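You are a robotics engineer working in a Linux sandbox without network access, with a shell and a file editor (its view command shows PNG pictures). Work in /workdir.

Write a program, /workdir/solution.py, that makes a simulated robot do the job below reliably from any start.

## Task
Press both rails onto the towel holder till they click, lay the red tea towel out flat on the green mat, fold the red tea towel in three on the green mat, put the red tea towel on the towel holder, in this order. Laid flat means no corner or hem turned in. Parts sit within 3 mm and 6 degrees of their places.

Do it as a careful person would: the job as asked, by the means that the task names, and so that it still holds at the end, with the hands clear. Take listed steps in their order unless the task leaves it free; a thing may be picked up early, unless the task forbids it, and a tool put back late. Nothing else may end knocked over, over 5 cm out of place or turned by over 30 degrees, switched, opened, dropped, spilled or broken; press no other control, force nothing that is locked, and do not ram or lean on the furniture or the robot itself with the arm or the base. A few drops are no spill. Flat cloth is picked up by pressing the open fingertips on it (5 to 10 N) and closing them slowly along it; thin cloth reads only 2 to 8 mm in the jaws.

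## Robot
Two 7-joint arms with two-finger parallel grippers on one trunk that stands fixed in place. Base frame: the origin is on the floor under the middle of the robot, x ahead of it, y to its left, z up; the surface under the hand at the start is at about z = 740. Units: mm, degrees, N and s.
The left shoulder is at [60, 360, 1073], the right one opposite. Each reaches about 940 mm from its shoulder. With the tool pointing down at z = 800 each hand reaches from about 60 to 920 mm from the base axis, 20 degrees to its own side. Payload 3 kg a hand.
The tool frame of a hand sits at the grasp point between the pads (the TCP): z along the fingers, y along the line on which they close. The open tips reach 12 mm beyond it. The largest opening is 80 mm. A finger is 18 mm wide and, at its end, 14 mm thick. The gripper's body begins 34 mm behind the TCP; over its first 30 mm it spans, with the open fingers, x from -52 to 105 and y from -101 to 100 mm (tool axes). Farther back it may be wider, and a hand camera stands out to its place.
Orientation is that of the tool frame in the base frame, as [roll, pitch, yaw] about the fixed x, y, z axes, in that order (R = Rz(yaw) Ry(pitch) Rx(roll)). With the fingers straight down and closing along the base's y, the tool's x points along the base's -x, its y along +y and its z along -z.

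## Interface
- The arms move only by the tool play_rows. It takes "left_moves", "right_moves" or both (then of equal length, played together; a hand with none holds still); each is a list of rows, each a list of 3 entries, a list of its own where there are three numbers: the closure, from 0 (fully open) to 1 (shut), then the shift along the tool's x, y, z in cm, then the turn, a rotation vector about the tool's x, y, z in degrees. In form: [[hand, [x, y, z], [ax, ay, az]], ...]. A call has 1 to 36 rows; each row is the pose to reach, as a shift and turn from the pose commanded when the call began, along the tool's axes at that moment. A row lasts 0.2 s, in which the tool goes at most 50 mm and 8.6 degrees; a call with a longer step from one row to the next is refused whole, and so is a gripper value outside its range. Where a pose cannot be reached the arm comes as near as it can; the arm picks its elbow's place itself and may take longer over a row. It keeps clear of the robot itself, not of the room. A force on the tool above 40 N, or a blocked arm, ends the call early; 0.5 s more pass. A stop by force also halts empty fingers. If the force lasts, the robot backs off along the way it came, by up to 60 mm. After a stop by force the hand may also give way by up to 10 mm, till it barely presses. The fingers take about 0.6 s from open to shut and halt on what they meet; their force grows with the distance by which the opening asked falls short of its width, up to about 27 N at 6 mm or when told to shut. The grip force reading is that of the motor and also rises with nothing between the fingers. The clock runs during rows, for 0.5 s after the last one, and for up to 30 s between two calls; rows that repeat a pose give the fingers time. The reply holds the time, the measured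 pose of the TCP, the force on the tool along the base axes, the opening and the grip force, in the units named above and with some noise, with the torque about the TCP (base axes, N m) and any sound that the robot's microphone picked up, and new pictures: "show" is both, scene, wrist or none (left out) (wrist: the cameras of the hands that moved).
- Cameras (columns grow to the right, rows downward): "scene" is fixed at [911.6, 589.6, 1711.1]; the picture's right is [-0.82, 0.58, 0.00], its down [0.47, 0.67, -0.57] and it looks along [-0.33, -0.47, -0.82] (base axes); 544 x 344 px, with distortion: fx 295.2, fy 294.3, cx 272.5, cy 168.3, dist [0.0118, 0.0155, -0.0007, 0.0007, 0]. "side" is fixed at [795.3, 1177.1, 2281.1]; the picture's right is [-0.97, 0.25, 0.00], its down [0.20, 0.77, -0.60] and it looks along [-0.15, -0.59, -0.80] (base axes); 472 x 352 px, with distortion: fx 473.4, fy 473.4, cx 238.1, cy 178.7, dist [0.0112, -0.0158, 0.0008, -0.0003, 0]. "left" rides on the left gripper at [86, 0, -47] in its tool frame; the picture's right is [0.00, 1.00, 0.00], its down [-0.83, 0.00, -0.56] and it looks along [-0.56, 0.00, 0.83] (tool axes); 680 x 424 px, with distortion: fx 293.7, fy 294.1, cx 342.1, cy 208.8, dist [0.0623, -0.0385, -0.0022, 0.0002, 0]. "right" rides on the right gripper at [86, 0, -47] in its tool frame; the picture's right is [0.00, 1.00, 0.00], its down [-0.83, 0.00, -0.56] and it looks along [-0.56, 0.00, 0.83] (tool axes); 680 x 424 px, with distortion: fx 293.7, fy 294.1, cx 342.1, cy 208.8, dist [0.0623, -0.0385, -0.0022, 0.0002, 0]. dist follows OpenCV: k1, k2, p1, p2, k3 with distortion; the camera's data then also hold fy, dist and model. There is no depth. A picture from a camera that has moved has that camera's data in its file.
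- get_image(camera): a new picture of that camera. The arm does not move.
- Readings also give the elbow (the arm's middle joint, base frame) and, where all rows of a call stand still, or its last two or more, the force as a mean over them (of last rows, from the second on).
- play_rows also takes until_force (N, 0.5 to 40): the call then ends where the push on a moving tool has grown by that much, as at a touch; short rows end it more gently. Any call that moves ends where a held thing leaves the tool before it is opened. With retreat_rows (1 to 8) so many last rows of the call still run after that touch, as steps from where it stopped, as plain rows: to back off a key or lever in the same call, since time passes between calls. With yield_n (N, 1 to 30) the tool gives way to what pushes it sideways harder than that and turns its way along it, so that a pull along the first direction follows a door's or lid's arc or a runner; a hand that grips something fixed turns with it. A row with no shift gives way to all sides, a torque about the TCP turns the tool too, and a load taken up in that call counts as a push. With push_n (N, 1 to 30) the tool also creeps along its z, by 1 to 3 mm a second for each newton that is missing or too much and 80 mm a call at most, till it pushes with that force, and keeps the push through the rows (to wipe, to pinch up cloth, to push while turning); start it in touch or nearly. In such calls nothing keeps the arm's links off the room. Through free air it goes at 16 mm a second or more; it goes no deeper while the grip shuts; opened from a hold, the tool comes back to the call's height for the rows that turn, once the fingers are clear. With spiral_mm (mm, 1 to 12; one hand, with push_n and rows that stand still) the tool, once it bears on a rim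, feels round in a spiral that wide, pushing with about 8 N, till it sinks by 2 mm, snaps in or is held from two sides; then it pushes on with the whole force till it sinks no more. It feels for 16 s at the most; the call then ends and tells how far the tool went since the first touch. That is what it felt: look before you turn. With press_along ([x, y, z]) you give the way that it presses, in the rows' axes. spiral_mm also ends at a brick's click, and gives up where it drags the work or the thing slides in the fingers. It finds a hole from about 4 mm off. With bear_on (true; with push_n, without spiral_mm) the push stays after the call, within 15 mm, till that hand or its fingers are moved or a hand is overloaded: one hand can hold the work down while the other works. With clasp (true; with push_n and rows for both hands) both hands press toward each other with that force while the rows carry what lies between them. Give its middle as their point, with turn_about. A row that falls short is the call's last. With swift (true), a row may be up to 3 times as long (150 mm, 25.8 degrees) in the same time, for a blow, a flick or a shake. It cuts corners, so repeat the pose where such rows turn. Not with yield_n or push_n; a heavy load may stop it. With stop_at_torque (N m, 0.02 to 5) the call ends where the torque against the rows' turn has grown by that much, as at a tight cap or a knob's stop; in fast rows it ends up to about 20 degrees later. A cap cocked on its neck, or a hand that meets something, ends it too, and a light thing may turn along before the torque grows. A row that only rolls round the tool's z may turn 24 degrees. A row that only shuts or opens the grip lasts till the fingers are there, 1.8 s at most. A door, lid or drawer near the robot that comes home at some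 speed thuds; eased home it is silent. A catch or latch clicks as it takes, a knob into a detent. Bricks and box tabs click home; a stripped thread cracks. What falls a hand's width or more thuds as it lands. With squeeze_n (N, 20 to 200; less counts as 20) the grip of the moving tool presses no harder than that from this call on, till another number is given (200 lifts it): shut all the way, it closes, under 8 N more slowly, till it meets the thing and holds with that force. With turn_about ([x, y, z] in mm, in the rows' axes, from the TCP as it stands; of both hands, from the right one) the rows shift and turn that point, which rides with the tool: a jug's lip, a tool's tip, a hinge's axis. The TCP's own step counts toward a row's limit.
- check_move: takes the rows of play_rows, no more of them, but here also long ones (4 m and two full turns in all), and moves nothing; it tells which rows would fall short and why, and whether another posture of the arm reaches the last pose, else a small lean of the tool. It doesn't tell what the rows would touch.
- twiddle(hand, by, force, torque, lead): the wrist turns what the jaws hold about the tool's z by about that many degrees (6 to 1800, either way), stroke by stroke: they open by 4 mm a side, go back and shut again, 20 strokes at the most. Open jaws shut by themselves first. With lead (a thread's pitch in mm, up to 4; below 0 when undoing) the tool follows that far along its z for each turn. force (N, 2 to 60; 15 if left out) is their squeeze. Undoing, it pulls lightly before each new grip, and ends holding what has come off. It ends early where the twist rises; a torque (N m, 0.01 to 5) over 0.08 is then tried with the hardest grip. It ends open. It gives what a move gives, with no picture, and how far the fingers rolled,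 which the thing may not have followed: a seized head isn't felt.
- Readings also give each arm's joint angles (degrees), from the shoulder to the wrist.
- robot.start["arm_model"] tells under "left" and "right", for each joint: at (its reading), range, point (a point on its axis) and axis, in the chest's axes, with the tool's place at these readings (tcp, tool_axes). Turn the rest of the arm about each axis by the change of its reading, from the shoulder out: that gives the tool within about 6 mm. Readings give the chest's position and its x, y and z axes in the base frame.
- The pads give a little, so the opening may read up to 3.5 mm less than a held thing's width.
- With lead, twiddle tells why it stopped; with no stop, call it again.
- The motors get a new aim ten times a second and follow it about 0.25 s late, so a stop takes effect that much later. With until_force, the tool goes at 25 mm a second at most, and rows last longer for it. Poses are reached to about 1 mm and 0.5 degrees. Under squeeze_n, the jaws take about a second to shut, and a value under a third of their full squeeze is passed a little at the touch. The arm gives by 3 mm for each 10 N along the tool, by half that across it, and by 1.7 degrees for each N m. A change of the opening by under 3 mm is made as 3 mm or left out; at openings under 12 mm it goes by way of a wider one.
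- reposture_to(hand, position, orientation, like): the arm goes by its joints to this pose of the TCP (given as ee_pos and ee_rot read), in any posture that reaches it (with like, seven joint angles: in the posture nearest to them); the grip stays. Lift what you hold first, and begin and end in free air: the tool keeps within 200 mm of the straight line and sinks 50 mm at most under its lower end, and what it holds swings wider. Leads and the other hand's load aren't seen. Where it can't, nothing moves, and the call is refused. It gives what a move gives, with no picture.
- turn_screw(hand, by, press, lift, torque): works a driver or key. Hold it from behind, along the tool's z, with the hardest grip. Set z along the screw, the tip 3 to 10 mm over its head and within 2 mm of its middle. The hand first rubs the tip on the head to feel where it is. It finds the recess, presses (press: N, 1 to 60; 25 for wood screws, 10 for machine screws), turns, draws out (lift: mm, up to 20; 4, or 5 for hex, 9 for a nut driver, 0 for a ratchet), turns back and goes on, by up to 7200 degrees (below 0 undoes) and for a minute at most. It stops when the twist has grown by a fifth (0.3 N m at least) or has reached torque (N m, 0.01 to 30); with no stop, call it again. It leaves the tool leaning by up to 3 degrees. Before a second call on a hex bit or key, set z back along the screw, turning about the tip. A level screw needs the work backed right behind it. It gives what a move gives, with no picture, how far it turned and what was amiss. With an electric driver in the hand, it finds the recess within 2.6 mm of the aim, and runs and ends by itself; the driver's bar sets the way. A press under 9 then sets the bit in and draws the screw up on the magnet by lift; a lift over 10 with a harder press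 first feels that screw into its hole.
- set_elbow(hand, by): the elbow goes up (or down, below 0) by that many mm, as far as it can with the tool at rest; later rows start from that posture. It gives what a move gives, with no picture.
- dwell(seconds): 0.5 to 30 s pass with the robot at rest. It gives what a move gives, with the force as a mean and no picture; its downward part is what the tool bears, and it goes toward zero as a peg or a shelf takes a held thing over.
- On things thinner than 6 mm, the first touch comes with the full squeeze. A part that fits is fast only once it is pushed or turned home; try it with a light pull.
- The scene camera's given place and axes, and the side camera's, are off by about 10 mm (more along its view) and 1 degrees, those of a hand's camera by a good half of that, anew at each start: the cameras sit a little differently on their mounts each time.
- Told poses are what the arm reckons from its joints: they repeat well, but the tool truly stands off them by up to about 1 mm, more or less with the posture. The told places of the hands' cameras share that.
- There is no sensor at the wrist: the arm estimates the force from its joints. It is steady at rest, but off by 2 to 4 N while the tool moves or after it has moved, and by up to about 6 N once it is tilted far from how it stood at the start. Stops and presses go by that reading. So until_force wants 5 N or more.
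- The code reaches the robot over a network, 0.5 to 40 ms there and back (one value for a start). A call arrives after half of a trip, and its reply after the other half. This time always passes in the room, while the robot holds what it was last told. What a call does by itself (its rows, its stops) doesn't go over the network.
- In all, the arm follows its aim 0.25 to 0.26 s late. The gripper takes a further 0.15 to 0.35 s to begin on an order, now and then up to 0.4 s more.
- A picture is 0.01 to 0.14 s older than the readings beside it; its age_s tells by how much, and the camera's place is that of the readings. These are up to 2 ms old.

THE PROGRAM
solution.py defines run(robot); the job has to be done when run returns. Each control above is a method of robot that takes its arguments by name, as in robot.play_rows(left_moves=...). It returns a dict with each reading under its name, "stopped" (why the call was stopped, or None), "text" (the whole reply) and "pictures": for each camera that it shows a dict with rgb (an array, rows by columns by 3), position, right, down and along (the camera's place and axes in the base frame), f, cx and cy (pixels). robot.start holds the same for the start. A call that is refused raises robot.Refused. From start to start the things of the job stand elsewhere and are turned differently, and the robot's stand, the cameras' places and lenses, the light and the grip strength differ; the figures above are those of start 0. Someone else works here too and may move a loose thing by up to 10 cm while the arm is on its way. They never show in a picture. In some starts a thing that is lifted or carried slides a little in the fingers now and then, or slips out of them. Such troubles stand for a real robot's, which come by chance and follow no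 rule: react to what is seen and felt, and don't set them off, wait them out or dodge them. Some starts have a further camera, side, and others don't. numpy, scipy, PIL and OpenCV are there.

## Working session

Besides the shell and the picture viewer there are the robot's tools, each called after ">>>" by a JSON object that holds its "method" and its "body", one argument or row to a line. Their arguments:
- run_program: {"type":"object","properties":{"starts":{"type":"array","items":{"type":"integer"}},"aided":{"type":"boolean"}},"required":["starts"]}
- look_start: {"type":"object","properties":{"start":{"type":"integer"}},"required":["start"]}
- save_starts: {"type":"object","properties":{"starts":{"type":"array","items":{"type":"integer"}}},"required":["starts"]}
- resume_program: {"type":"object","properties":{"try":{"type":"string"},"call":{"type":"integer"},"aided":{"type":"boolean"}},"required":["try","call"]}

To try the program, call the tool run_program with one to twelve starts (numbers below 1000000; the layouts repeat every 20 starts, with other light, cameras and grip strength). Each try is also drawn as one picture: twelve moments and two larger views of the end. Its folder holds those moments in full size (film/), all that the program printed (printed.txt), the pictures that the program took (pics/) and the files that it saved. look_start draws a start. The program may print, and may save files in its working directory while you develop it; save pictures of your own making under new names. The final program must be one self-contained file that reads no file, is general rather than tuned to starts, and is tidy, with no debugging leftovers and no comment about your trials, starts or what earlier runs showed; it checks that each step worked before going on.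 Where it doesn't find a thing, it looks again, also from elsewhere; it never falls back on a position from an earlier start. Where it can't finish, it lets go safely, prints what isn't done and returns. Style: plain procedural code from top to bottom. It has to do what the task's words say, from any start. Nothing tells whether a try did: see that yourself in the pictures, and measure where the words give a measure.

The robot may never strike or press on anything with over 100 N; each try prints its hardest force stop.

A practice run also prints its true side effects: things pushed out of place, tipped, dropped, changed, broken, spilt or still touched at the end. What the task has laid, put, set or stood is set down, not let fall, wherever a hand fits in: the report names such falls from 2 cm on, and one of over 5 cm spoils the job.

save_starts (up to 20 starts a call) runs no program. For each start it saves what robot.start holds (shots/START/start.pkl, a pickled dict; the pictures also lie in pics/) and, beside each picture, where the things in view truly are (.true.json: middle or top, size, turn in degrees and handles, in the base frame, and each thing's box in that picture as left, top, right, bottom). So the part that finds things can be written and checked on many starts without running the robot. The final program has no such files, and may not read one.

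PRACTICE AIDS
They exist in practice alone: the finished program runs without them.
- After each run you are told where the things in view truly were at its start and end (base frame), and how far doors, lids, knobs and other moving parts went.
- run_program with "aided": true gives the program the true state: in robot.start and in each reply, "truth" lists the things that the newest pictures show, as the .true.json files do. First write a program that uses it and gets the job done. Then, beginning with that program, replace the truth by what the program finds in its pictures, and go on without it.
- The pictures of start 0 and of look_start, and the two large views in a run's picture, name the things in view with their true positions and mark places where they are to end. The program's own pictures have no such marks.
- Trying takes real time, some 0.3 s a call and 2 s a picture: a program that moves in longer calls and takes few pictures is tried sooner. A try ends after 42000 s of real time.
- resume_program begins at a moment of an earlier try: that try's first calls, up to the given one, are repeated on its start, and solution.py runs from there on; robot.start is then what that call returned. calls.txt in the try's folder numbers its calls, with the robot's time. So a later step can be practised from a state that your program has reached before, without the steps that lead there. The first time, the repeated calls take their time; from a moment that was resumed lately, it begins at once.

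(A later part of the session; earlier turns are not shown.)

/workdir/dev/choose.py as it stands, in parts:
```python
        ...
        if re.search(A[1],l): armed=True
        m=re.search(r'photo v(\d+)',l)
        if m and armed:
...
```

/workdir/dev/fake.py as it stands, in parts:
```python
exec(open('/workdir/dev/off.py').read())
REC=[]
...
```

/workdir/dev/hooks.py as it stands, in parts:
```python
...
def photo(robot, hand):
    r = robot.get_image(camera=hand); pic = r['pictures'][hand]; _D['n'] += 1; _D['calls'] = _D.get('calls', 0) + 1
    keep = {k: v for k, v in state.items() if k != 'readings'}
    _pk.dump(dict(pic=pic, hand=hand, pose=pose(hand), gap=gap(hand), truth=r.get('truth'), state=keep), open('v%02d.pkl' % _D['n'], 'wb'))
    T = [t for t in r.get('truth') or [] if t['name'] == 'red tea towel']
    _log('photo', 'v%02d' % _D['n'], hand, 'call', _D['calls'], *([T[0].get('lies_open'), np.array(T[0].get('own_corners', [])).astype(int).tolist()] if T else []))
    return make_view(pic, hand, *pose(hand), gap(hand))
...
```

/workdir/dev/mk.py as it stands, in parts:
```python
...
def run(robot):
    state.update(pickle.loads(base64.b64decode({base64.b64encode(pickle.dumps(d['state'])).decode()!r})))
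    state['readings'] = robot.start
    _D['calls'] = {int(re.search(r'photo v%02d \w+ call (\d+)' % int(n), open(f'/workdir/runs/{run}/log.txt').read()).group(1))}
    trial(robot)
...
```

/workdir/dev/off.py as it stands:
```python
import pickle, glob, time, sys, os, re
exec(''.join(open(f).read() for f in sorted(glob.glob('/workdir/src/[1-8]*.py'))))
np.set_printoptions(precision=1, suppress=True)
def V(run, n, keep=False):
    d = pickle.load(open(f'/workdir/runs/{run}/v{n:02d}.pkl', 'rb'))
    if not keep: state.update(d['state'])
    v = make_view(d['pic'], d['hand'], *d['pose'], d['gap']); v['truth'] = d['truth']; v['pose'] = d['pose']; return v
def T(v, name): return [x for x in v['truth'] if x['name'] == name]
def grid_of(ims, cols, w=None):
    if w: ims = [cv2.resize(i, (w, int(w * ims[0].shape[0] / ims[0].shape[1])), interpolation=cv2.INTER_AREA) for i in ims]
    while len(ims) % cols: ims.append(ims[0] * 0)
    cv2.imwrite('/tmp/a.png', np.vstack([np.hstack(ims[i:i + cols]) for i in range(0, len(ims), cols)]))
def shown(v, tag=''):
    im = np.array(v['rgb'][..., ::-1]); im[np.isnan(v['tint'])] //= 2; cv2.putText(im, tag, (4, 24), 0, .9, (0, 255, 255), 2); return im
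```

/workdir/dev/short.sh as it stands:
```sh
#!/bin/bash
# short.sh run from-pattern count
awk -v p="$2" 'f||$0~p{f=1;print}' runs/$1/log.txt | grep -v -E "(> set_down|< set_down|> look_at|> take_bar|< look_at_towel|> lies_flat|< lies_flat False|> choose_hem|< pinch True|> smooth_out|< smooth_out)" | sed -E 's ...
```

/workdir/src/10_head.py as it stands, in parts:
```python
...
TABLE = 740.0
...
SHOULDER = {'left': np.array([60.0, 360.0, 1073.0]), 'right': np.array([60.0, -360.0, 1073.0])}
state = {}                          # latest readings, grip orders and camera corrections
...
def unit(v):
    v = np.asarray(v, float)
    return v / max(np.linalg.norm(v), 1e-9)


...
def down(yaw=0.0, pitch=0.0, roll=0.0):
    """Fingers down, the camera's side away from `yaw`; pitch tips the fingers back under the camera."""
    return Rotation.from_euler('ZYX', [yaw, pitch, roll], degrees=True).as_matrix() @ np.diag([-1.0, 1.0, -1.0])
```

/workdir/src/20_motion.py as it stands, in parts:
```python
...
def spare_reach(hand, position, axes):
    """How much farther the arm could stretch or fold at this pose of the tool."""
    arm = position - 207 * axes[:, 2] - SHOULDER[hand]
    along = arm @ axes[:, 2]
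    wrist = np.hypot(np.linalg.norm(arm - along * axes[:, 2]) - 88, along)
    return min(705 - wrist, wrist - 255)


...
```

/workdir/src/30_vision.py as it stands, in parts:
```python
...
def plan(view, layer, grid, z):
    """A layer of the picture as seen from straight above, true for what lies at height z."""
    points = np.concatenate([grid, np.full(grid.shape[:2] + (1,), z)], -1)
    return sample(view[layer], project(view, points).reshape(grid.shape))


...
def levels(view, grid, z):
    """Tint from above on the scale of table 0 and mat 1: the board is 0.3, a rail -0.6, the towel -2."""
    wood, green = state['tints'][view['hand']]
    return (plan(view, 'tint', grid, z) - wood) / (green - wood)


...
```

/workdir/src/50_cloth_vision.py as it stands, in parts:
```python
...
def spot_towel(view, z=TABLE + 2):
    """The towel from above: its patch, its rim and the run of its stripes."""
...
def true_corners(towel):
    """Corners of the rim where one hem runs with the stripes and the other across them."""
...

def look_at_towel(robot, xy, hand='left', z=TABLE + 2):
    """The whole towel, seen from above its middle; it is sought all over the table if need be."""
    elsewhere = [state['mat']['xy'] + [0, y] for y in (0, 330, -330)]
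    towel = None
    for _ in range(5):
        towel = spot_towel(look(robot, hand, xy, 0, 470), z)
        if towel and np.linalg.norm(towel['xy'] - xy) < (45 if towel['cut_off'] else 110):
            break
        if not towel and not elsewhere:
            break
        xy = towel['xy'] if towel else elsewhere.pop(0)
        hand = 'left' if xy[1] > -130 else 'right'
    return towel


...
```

View /tmp/a.png

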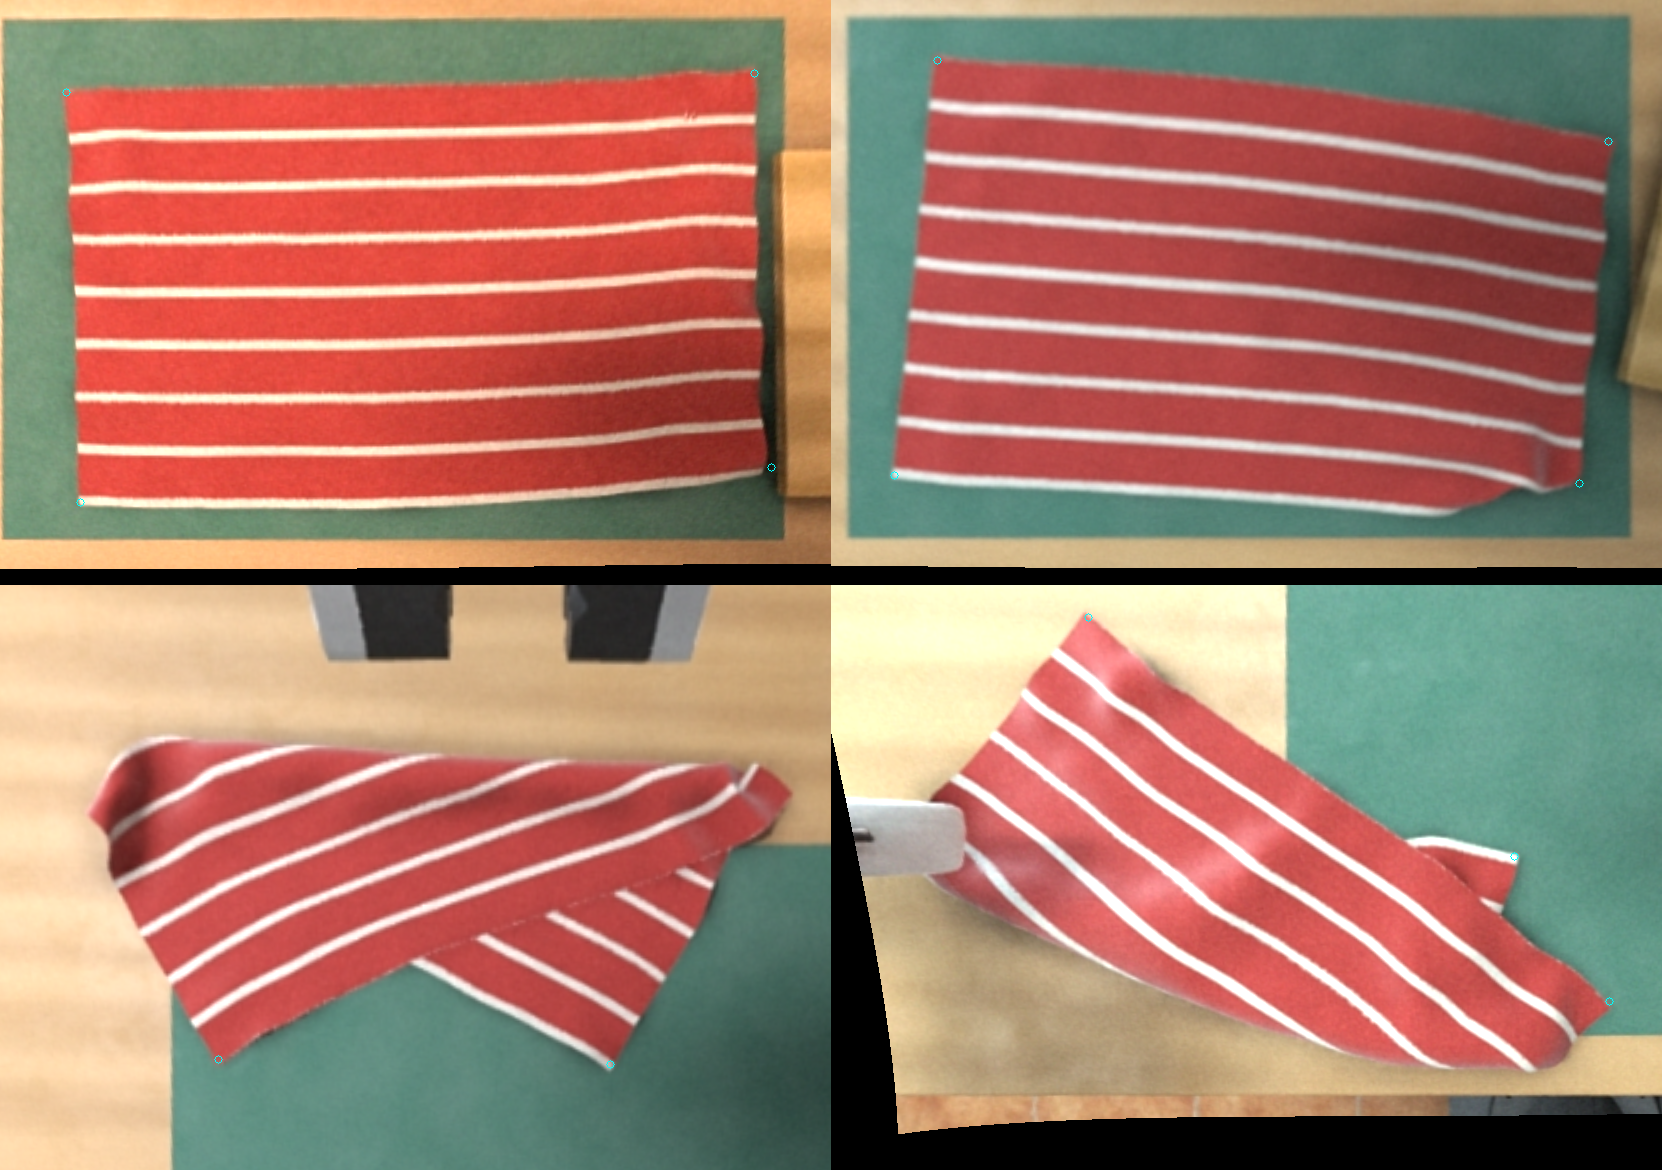

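```bash
cd /workdir && cat > /tmp/c3.py <<'EOF'
exec(open('/workdir/dev/off.py').read())
def wrist_bend(hand, position, axes):
    flange = position - 207 * axes[:, 2]
    arm = flange - SHOULDER[hand]
    outward = unit(arm - (arm @ axes[:, 2]) * axes[:, 2])
    wrist = flange - 88 * outward
    line, length = unit(wrist - SHOULDER[hand]), np.clip(np.linalg.norm(wrist - SHOULDER[hand]), 150, 715)
    along = (327 ** 2 - 393 ** 2 + length ** 2) / (2 * length)
    elbow = SHOULDER[hand] + along * line + np.sqrt(327 ** 2 - along ** 2) * unit([0, 0, 1] - line[2] * line)
    f = unit(wrist - elbow)
    return np.degrees(np.arctan2(f @ outward, f @ axes[:, 2])) - 12
print(wrist_bend('left', np.array([462.2, 274.2, 1094.3]), down(0)), wrist_bend('right', np.array([579.2, -228.1, 1045.5]), down(0)))
print('z\\d', list(range(260, 660, 40)))
for z in (755, 800, 850, 900, 950, 1000, 1060, 1150, 1275):
    print(z, [int(wrist_bend('left', np.array([60 + d, 360, z]), down(0))) for d in range(260, 660, 40)], [int(spare_reach('left', np.array([60 + d, 360, z]), down(0))) for d in range(260, 420, 40)])
for p in (-10,-20,-30):
  print(p, [int(wrist_bend('left', np.array([60 + d, 360, 755]), down(0,p))) for d in range(260, 660, 40)])
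EOF
python3 /tmp/c3.py
cat > /tmp/c4.py <<'EOF'
exec(open('/workdir/dev/off.py').read())
import multiprocessing as mp
def one(a):
    run,n=a
    v=V(run,n)
    try: t=spot_towel(v)
    except Exception as e: return []
    tw=T(v,'red tea towel')
    if not t or not tw: return []
    C=np.array(tw[0]['own_corners']); out=[]
    for c in true_corners(t):
        d=np.linalg.norm(C[:,:2]-c['xy'],axis=1); k=d.argmin()
        offs=np.arange(-6,50,1.0)
        pts=c['xy']+offs[:,None,None]*c['inward']+np.arange(10,36,3.0)[None,:,None]*c['long']
        prof=np.nanmean(plan(v,'logs',pts,TABLE+2)[...,2],1)
        lev=np.nanmean(levels(v,pts,TABLE+2),1)
        out.append((run,n,k,d[k],c['misfit'],prof,lev))
    return out
jobs=[]
for run in sorted(os.listdir('/workdir/runs')):
    if not run.startswith('020'): continue
    L=open(f'/workdir/runs/{run}/log.txt').read()
    if 'look_at_towel' not in L: continue
    jobs+=[(run,int(x)) for x in re.findall(r'photo v(\d+)',L[L.find('look_at_towel'):])]
with mp.Pool(2) as p: R=sum(p.map(one,jobs),[])
pickle.dump(R,open('/tmp/corners.pkl','wb'))
offs=np.arange(-6,50,1.0)
rows=[]
for run,n,k,d,mis,prof,lev in R:
    s=offs>=12; j=np.nanargmax(np.nan_to_num(prof[s],nan=0)); base=np.nanpercentile(prof[s],30)
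    e=np.nanmax(prof[(offs>=2)&(offs<=6)])-base
    rows.append((d,k,offs[s][j],prof[s][j]-base,e,mis))
rows=np.array(rows)
for name,m in (('true01',(rows[:,0]<8)&np.isin(rows[:,1],(0,3))),('true23',(rows[:,0]<8)&np.isin(rows[:,1],(1,2))),('false',rows[:,0]>20)):
    print(name,m.sum(),'pos',np.percentile(rows[m,2],[2,10,25,50,75,90,98]),'peak',np.percentile(rows[m,3],[2,50,98]),'edge',np.percentile(rows[m,4],[2,10,50,90,98]),'mis',np.percentile(rows[m,5],[50,75,90,98]))
EOF
python3 /tmp/c4.py
```

```text
64.24743012514679 57.49470275270612
z\d [260, 300, 340, 380, 420, 460, 500, 540, 580, 620]
755 [-11, -5, -1, 3, 7, 11, 16, 20, 24, 29] [-50, -15, 20, 57]
800 [1, 4, 7, 10, 14, 17, 21, 25, 29, 33] [-70, -32, 5, 44]
850 [17, 17, 18, 20, 22, 25, 27, 31, 34, 38] [-82, -42, -2, 37]
900 [33, 30, 29, 30, 31, 32, 34, 37, 40, 43] [-79, -40, 0, 38]
950 [48, 43, 40, 39, 39, 40, 42, 44, 46, 49] [-63, -26, 10, 48]
1000 [59, 54, 51, 49, 48, 48, 49, 51, 53, 56] [-36, -4, 30, 66]
1060 [70, 65, 62, 59, 58, 58, 58, 59, 61, 63] [4, 32, 63, 95]
1150 [83, 79, 76, 74, 72, 71, 71, 72, 74, 76] [77, 99, 124, 152]
1275 [99, 96, 93, 91, 90, 90, 90, 91, 93, 96] [188, 205, 224, 202]
-10 [-31, -24, -18, -13, -8, -4, 0, 4, 9, 13]
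-20 [-53, -44, -37, -31, -25, -20, -15, -11, -6, -1]
-30 [-74, -64, -56, -49, -43, -37, -32, -27, -22, -17]
true01 116 pos [25.6 32.  33.  35.  35.  36.  37. ] peak [0.6 1.1 1.2] edge [0.2 0.7 1.1 1.2 1.2] mis [ 5.2  8.9 15.  27.4]
true23 114 pos [23.3 28.  29.  30.  30.  31.  34. ] peak [0.8 1.1 1.2] edge [-0.1 -0.   0.1  0.1  0.3] mis [ 5.7  9.6 16.5 27.3]
false 166 pos [13. 23. 29. 31. 35. 39. 48.] peak [0.5 1.1 1.2] edge [-0.1  0.   0.2  1.1  1.2] mis [15.5 19.4 26.5 29. ]
```

```bash
cd /workdir && dev/short.sh 020_start35 "survey" 60 230; echo; dev/short.sh 020_start26 "survey" 75 200
```

```text
 0.0 0 > survey ()
 1.6 5 photo v01 left call 2 0.24
 1.6 6 photo v02 right call 3 0.24
 5.3 18 photo v03 left call 5 0.24
 5.3 19 photo v04 right call 6 0.24
 9.3 30 photo v05 left call 8 0.24
 9.3 31 photo v06 right call 9 0.24
 9.3 32 < survey True w 13.9 13.6
 12.8 42 photo v07 right call 11 0.24
 12.8 43 < look_at_holder True w 13.9 13.6
 12.8 43 > mount_rail ({xy:[446.8, -451.8] z:790.6 yaw:176.2 feet:[-0.1, -1.0] support:1.06} 1)
 16.5 53 photo v08 right call 13 0.24
 20.7 67 < take_bar True w 13.9 18.1
 24.0 84 ! call 19 {'until_force': 6} r [441.5, -516.4, 807.0] F[0.1, 0.1, -0.8] w0.0 miss 38 []
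 26.4 91 < mount_rail False w 13.9 44.1
 29.6 101 photo v09 right call 23 0.24
 31.2 107 photo v10 right call 25 0.24
 31.2 108 < look_at_holder True w 13.9 14.1
 31.2 108 > mount_rail ({xy:[451.9, -378.5] z:789.8 yaw:176.2 feet:[-0.1, -1.0] support:1.04} -1)
 34.8 118 photo v11 right call 27 0.24
 38.7 130 < take_bar True w 13.9 18.1
 42.9 149 ! call 33 {'until_force': 6} r [456.1, -316.2, 787.7] F[0.9, -0.1, 0.8] w18.1 miss 19 []
 42.9 149 > press_home (0)
 44.8 160 ! call 34 {'push_n': 22} r [456.0, -316.1, 786.4] F[-3.8, 0.9, 21.0] w18.1 miss 1 ['heard: snap']
 44.8 160 < press_home True w 13.9 18.1
 47.9 171 ! call 36 {} r [455.4, -316.4, 847.3] F[-1.4, 0.2, -2.4] w44.0 miss 9 []
 47.9 171 < mount_rail True w 13.9 44.0
 51.2 181 photo v12 right call 38 0.24
 52.9 186 photo v13 right call 40 0.24
 52.9 187 < look_at_holder True w 13.9 14.0
 52.9 187 > stand_up ({xy:[434.2, -566.5] z:744.6 yaw:178.0 feet:[-0.0, -1.0]})
 56.4 196 ! call 41 {} r [347.6, -550.8, 894.8] F[0.5, 4.2, 1.3] w44.0 miss 18 stopped in row 13 (right hand): the force on the tool passed its limit at 71 N (the readin []
 56.4 198 photo v14 right call 42 0.24
 57.3 200 ! call 43 {} r [346.7, -551.0, 885.2] F[1.0, 4.1, -1.1] w44.0 miss 104 stopped in row 2 (right hand): the force on the tool passed its limit at 40 N (the reading []
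 58.4 203 ! call 44 {'until_force': 10} r [347.0, -551.6, 883.8] F[-0.7, 2.1, 1.2] w44.0 miss 131 []
 60.2 208 < take_bar False w 13.9 44.0
 60.2 208 < stand_up None w 13.9 44.0
 63.3 217 photo v15 right call 48 0.24
 65.0 223 photo v16 right call 50 0.24
 65.0 224 < look_at_holder True w 13.9 14.0
 65.0 224 > stand_up ({xy:[434.4, -566.8] z:744.6 yaw:178.0 feet:[-0.0, -1.0]})
 68.8 233 ! call 51 {} r [347.5, -551.6, 892.8] F[1.6, 4.0, 1.2] w44.0 miss 16 stopped in row 13 (right hand): the force on the tool passed its limit at 82 N (the readin []
 68.8 235 photo v17 right call 52 0.24
 69.8 237 ! call 53 {} r [347.5, -551.1, 873.8] F[-2.0, 3.9, 0.5] w44.0 miss 93 stopped in row 2 (right hand): the force on the tool passed its limit at 40 N (the reading []
 70.8 240 ! call 54 {'until_force': 10} r [347.8, -551.8, 870.0] F[-1.1, 1.1, 0.7] w44.0 miss 117 stopped in row 2 (right hand): the force on the tool passed its limit at 40 N (the reading []
 72.6 245 < take_bar False w 13.9 44.0
 72.6 245 < stand_up None w 13.9 44.0
 75.7 255 photo v18 right call 58 0.24
 77.3 260 photo v19 right call 60 0.24
 77.3 261 < look_at_holder True w 13.9 14.0
 77.3 261 > stand_up ({xy:[434.1, -566.6] z:744.5 yaw:178.0 feet:[-0.0, -1.0]})
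 80.9 270 ! call 61 {} r [346.1, -549.0, 894.6] F[-0.5, 0.9, 0.0] w44.0 miss 19 stopped in row 13 (right hand): the force on the tool passed its limit at 73 N (the readin []
 80.9 272 photo v20 right call 62 0.24
 81.9 274 ! call 63 {} r [347.2, -550.1, 874.2] F[-0.1, 2.0, 0.8] w44.0 miss 93 stopped in row 2 (right hand): the force on the tool passed its limit at 40 N (the reading []
 82.9 277 ! call 64 {'until_force': 10} r [347.0, -550.2, 871.2] F[1.4, 1.9, -1.0] w44.0 miss 118 []
 84.7 282 < take_bar False w 13.9 44.0
 84.7 282 < stand_up None w 13.9 44.0
 87.9 291 photo v21 right call 68 0.24
 89.5 296 photo v22 right call 70 0.24
 89.5 297 < look_at_holder True w 13.9 14.0

 0.0 0 > survey ()
 1.6 5 photo v01 left call 2 0.23
 1.6 6 photo v02 right call 3 0.23
 5.6 18 photo v03 left call 5 0.23
 5.6 19 photo v04 right call 6 0.23
 9.6 31 photo v05 left call 8 0.23
 9.6 31 photo v06 right call 9 0.23
 9.6 32 < survey True w 13.9 13.7
 13.7 44 photo v07 right call 11 0.23
 13.7 45 < look_at_holder True w 13.9 13.7
 13.7 45 > mount_rail ({xy:[580.9, -379.6] z:791.3 yaw:96.5 feet:[-1.0, -0.1] support:1.06} 1)
 17.3 56 photo v08 right call 13 0.23
 21.4 69 < take_bar True w 13.9 18.0
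 24.7 90 ! call 19 {'until_force': 6} r [517.7, -386.2, 806.2] F[3.3, -1.4, -5.1] w17.2 miss 37 []
 26.8 103 ! call 21 {'until_force': 6} r [516.5, -386.6, 806.0] F[4.0, 0.9, -4.1] w17.2 miss 37 []
 28.8 115 ! call 23 {'until_force': 6} r [518.0, -388.1, 805.5] F[-1.2, -1.9, -1.1] w17.2 miss 37 []
 30.8 125 ! call 25 {'until_force': 6} r [518.3, -384.2, 805.6] F[-0.9, -2.8, -2.1] w17.2 miss 37 []
 32.9 137 ! call 27 {'until_force': 6} r [517.7, -388.6, 805.6] F[1.0, -2.2, -2.6] w17.2 miss 37 []
 34.9 148 ! call 29 {'until_force': 6} r [517.5, -386.1, 805.4] F[-0.8, 0.6, -1.7] w17.2 miss 36 []
 37.0 160 ! call 31 {'until_force': 6} r [518.4, -386.8, 805.3] F[-1.3, -2.9, 0.0] w17.2 miss 36 []
 39.0 171 ! call 33 {'until_force': 6} r [515.5, -384.3, 805.2] F[2.6, -1.4, -4.5] w17.2 miss 36 []
 41.1 182 ! call 35 {'until_force': 6} r [519.5, -388.9, 805.4] F[0.5, -1.3, -1.5] w17.2 miss 36 []
 43.1 192 ! call 37 {'until_force': 6} r [519.9, -385.0, 805.4] F[-0.8, -0.3, -4.6] w17.2 miss 36 []
 45.2 204 ! call 39 {'until_force': 6} r [516.6, -387.5, 805.0] F[2.0, 0.6, -2.8] w17.2 miss 36 []
 47.4 215 ! call 41 {'until_force': 6} r [515.0, -386.4, 804.9] F[1.4, 1.0, -4.2] w17.2 miss 36 []
 49.4 226 ! call 43 {'until_force': 6} r [520.0, -387.2, 805.3] F[-1.0, 0.4, -1.6] w17.2 miss 36 []
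 51.4 235 ! call 45 {'until_force': 6} r [517.4, -383.1, 805.1] F[0.5, -3.0, -1.2] w17.2 miss 36 []
 53.5 246 ! call 47 {'until_force': 6} r [518.1, -389.6, 805.0] F[1.3, 0.1, -4.4] w17.2 miss 36 []
 56.0 257 ! call 49 {'until_force': 6} r [567.9, -380.8, 805.1] F[-0.3, -2.6, -2.6] w17.2 miss 36 []
 58.2 264 < mount_rail False w 13.9 44.2
 61.3 273 photo v09 right call 53 0.23
 61.3 273 < look_at_holder True w 13.9 14.2
 61.3 273 > mount_rail ({xy:[565.9, -381.2] z:791.2 yaw:96.3 feet:[-1.0, -0.1] support:1.06} 1)
 64.9 284 photo v10 right call 55 0.23
 68.8 296 < take_bar True w 13.9 18.0
 72.9 316 ! call 61 {'until_force': 6} r [502.5, -391.0, 788.2] F[-1.7, 0.3, -0.8] w18.0 miss 19 []
 72.9 316 > press_home (0)
 74.8 328 ! call 62 {'push_n': 22} r [503.2, -391.0, 786.7] F[-5.7, -2.0, 23.0] w18.0 miss 2 ['heard: snap']
 74.8 328 < press_home True w 13.9 18.0
 77.9 341 ! call 64 {} r [502.3, -390.9, 846.5] F[1.3, -1.7, -4.8] w43.9 miss 10 []
 77.9 341 < mount_rail True w 13.9 43.9
 81.2 351 photo v11 right call 66 0.23
 81.2 352 < look_at_holder True w 13.9 13.9
 81.2 352 > mount_rail ({xy:[637.7, -375.1] z:791.9 yaw:96.0 feet:[-1.0, -0.1] support:1.01} -1)
 84.9 363 photo v12 right call 68 0.23
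 89.0 377 < take_bar True w 13.9 18.0
 92.5 393 ! call 74 {'until_force': 6} r [700.1, -370.4, 800.5] F[-0.6, -2.5, -2.5] w18.0 miss 32 []
 94.7 403 ! call 76 {'until_force': 6} r [698.8, -370.0, 800.4] F[-0.3, -3.6, -1.3] w18.0 miss 31 []
 97.1 414 ! call 78 {'until_force': 6} r [702.1, -368.7, 798.8] F[0.3, -1.7, -6.0] w18.0 miss 30 []
 99.4 424 ! call 80 {'until_force': 6} r [700.1, -368.9, 800.3] F[0.1, -0.5, -2.3] w18.0 miss 31 []
 101.7 434 ! call 82 {'until_force': 6} r [700.3, -371.1, 800.3] F[0.2, -2.8, -2.0] w18.0 miss 31 []
 103.9 446 ! call 84 {'until_force': 6} r [699.7, -369.8, 800.2] F[1.2, -1.8, -1.1] w18.0 miss 31 []
 106.2 458 ! call 86 {'until_force': 6} r [700.3, -369.6, 799.9] F[0.3, -3.2, -1.9] w18.0 miss 31 []
 108.5 469 ! call 88 {'until_force': 6} r [698.5, -368.9, 800.2] F[-0.3, -1.0, -1.9] w18.0 miss 31 []
 110.8 481 ! call 90 {'until_force': 6} r [702.0, -371.0, 800.0] F[-0.2, -1.3, -0.4] w18.0 miss 31 []
 113.1 492 ! call 92 {'until_force': 6} r [702.0, -368.5, 798.9] F[0.7, -0.9, -3.2] w18.0 miss 30 []
 115.3 501 ! call 94 {'until_force': 6} r [698.5, -370.8, 800.7] F[0.5, -2.4, -3.8] w18.0 miss 32 []
 117.7 511 ! call 96 {'until_force': 6} r [697.5, -370.2, 800.0] F[1.7, 1.2, -1.4] w18.0 miss 31 []
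 120.0 521 ! call 98 {'until_force': 6} r [703.3, -369.2, 799.9] F[1.4, -2.4, -0.8] w18.0 miss 31 []
 122.1 532 ! call 100 {'until_force': 6} r [700.0, -367.2, 805.0] F[1.1, -1.2, -3.2] w17.2 miss 36 []
 124.2 543 ! call 102 {'until_force': 6} r [700.8, -370.9, 804.9] F[0.3, 1.4, -3.3] w17.2 miss 36 []
 126.6 556 ! call 104 {'until_force': 6} r [651.1, -376.7, 805.0] F[1.2, -0.1, -2.3] w17.2 miss 36 []
 129.1 565 < mount_rail False w 13.9 44.2
 132.2 574 photo v13 right call 108 0.23
 133.8 580 photo v14 right call 110 0.23
 137.0 589 photo v15 right call 112 0.23
 140.7 599 photo v16 right call 114 0.23
 140.7 600 < look_at_holder True w 13.9 14.2
 140.7 600 > mount_rail ({xy:[651.1, -378.0] z:792.8 yaw:95.1 feet:[-1.0, -0.1] support:1.04} -1)
 143.9 608 photo v17 right call 116 0.23
 148.2 620 < take_bar True w 13.9 18.1
 151.5 633 ! call 122 {'until_force': 6} r [651.1, -378.4, 798.3] F[-0.5, 0.3, -3.0] w18.0 miss 29 []
 153.9 642 ! call 124 {'until_force': 6} r [650.2, -378.9, 796.9] F[3.6, -1.7, -4.5] w18.0 miss 28 []
 156.4 651 ! call 126 {'until_force': 6} r [652.3, -378.8, 798.7] F[0.2, -0.7, -1.7] w18.0 miss 30 []
 158.7 661 ! call 128 {'until_force': 6} r [651.1, -376.4, 798.9] F[1.8, -0.7, -1.0] w18.0 miss 30 []
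```

```bash
cd /workdir && cat > /tmp/c5.py <<'EOF'
exec(open('/workdir/dev/off.py').read())
ims=[]
for run,ns in (('020_start35',(7,9,10,11,12,13)),('020_start26',(8,9,10))):
    for n in ns:
        v=V(run,n); ims.append(shown(v,f'{run[-2:]}:{n}'))
        print(run,n,state['mat']['xy'],[(t['name'],t.get('centre'),t.get('turn')) for t in v['truth'] if 'rail' in t['name'] or 'holder' in t['name']])
grid_of(ims,3,600)
EOF
python3 /tmp/c5.py
```

```text
020_start35 7 [469.4  -5.1] [('towel holder', [449.0, -415.0, 754.0], None), ('side rail', [452.0, -379.0, 778.0], None), ('side rail', [447.0, -451.0, 778.0], None), ('towel holder', None, None)]
020_start35 9 [469.4  -5.1] [('towel holder', [449.0, -415.0, 754.0], None), ('side rail', [452.0, -379.0, 778.0], None), ('side rail', [435.0, -579.0, 749.0], None), ('towel holder', None, None)]
020_start35 10 [469.4  -5.1] [('towel holder', [449.0, -415.0, 754.0], None), ('side rail', [452.0, -379.0, 778.0], None), ('side rail', [435.0, -579.0, 749.0], None), ('towel holder', None, None)]
020_start35 11 [469.4  -5.1] [('towel holder', [449.0, -415.0, 754.0], None), ('side rail', [452.0, -379.0, 778.0], None), ('side rail', [435.0, -579.0, 749.0], None), ('towel holder', None, None)]
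020_start35 12 [469.4  -5.1] [('towel holder', [449.0, -416.0, 754.0], None), ('side rail', [455.0, -316.0, 778.0], None), ('side rail', [435.0, -579.0, 749.0], None), ('towel holder', None, None)]
020_start35 13 [469.4  -5.1] [('towel holder', [449.0, -416.0, 754.0], None), ('side rail', [455.0, -316.0, 778.0], None), ('side rail', [435.0, -579.0, 749.0], None), ('towel holder', None, None)]
020_start26 8 [ 620.7 -104.7] [('towel holder', [619.0, -375.0, 754.0], None), ('side rail', [654.0, -371.0, 778.0], None), ('side rail', [583.0, -379.0, 778.0], None), ('towel holder', None, None)]
020_start26 9 [ 620.7 -104.7] [('towel holder', [602.0, -380.0, 754.0], None), ('side rail', [639.0, -375.0, 778.0], None), ('side rail', [568.0, -381.0, 778.0], None), ('towel holder', None, None)]
020_start26 10 [ 620.7 -104.7] [('towel holder', [602.0, -380.0, 754.0], None), ('side rail', [639.0, -375.0, 778.0], None), ('side rail', [568.0, -381.0, 778.0], None), ('towel holder', None, None)]
```

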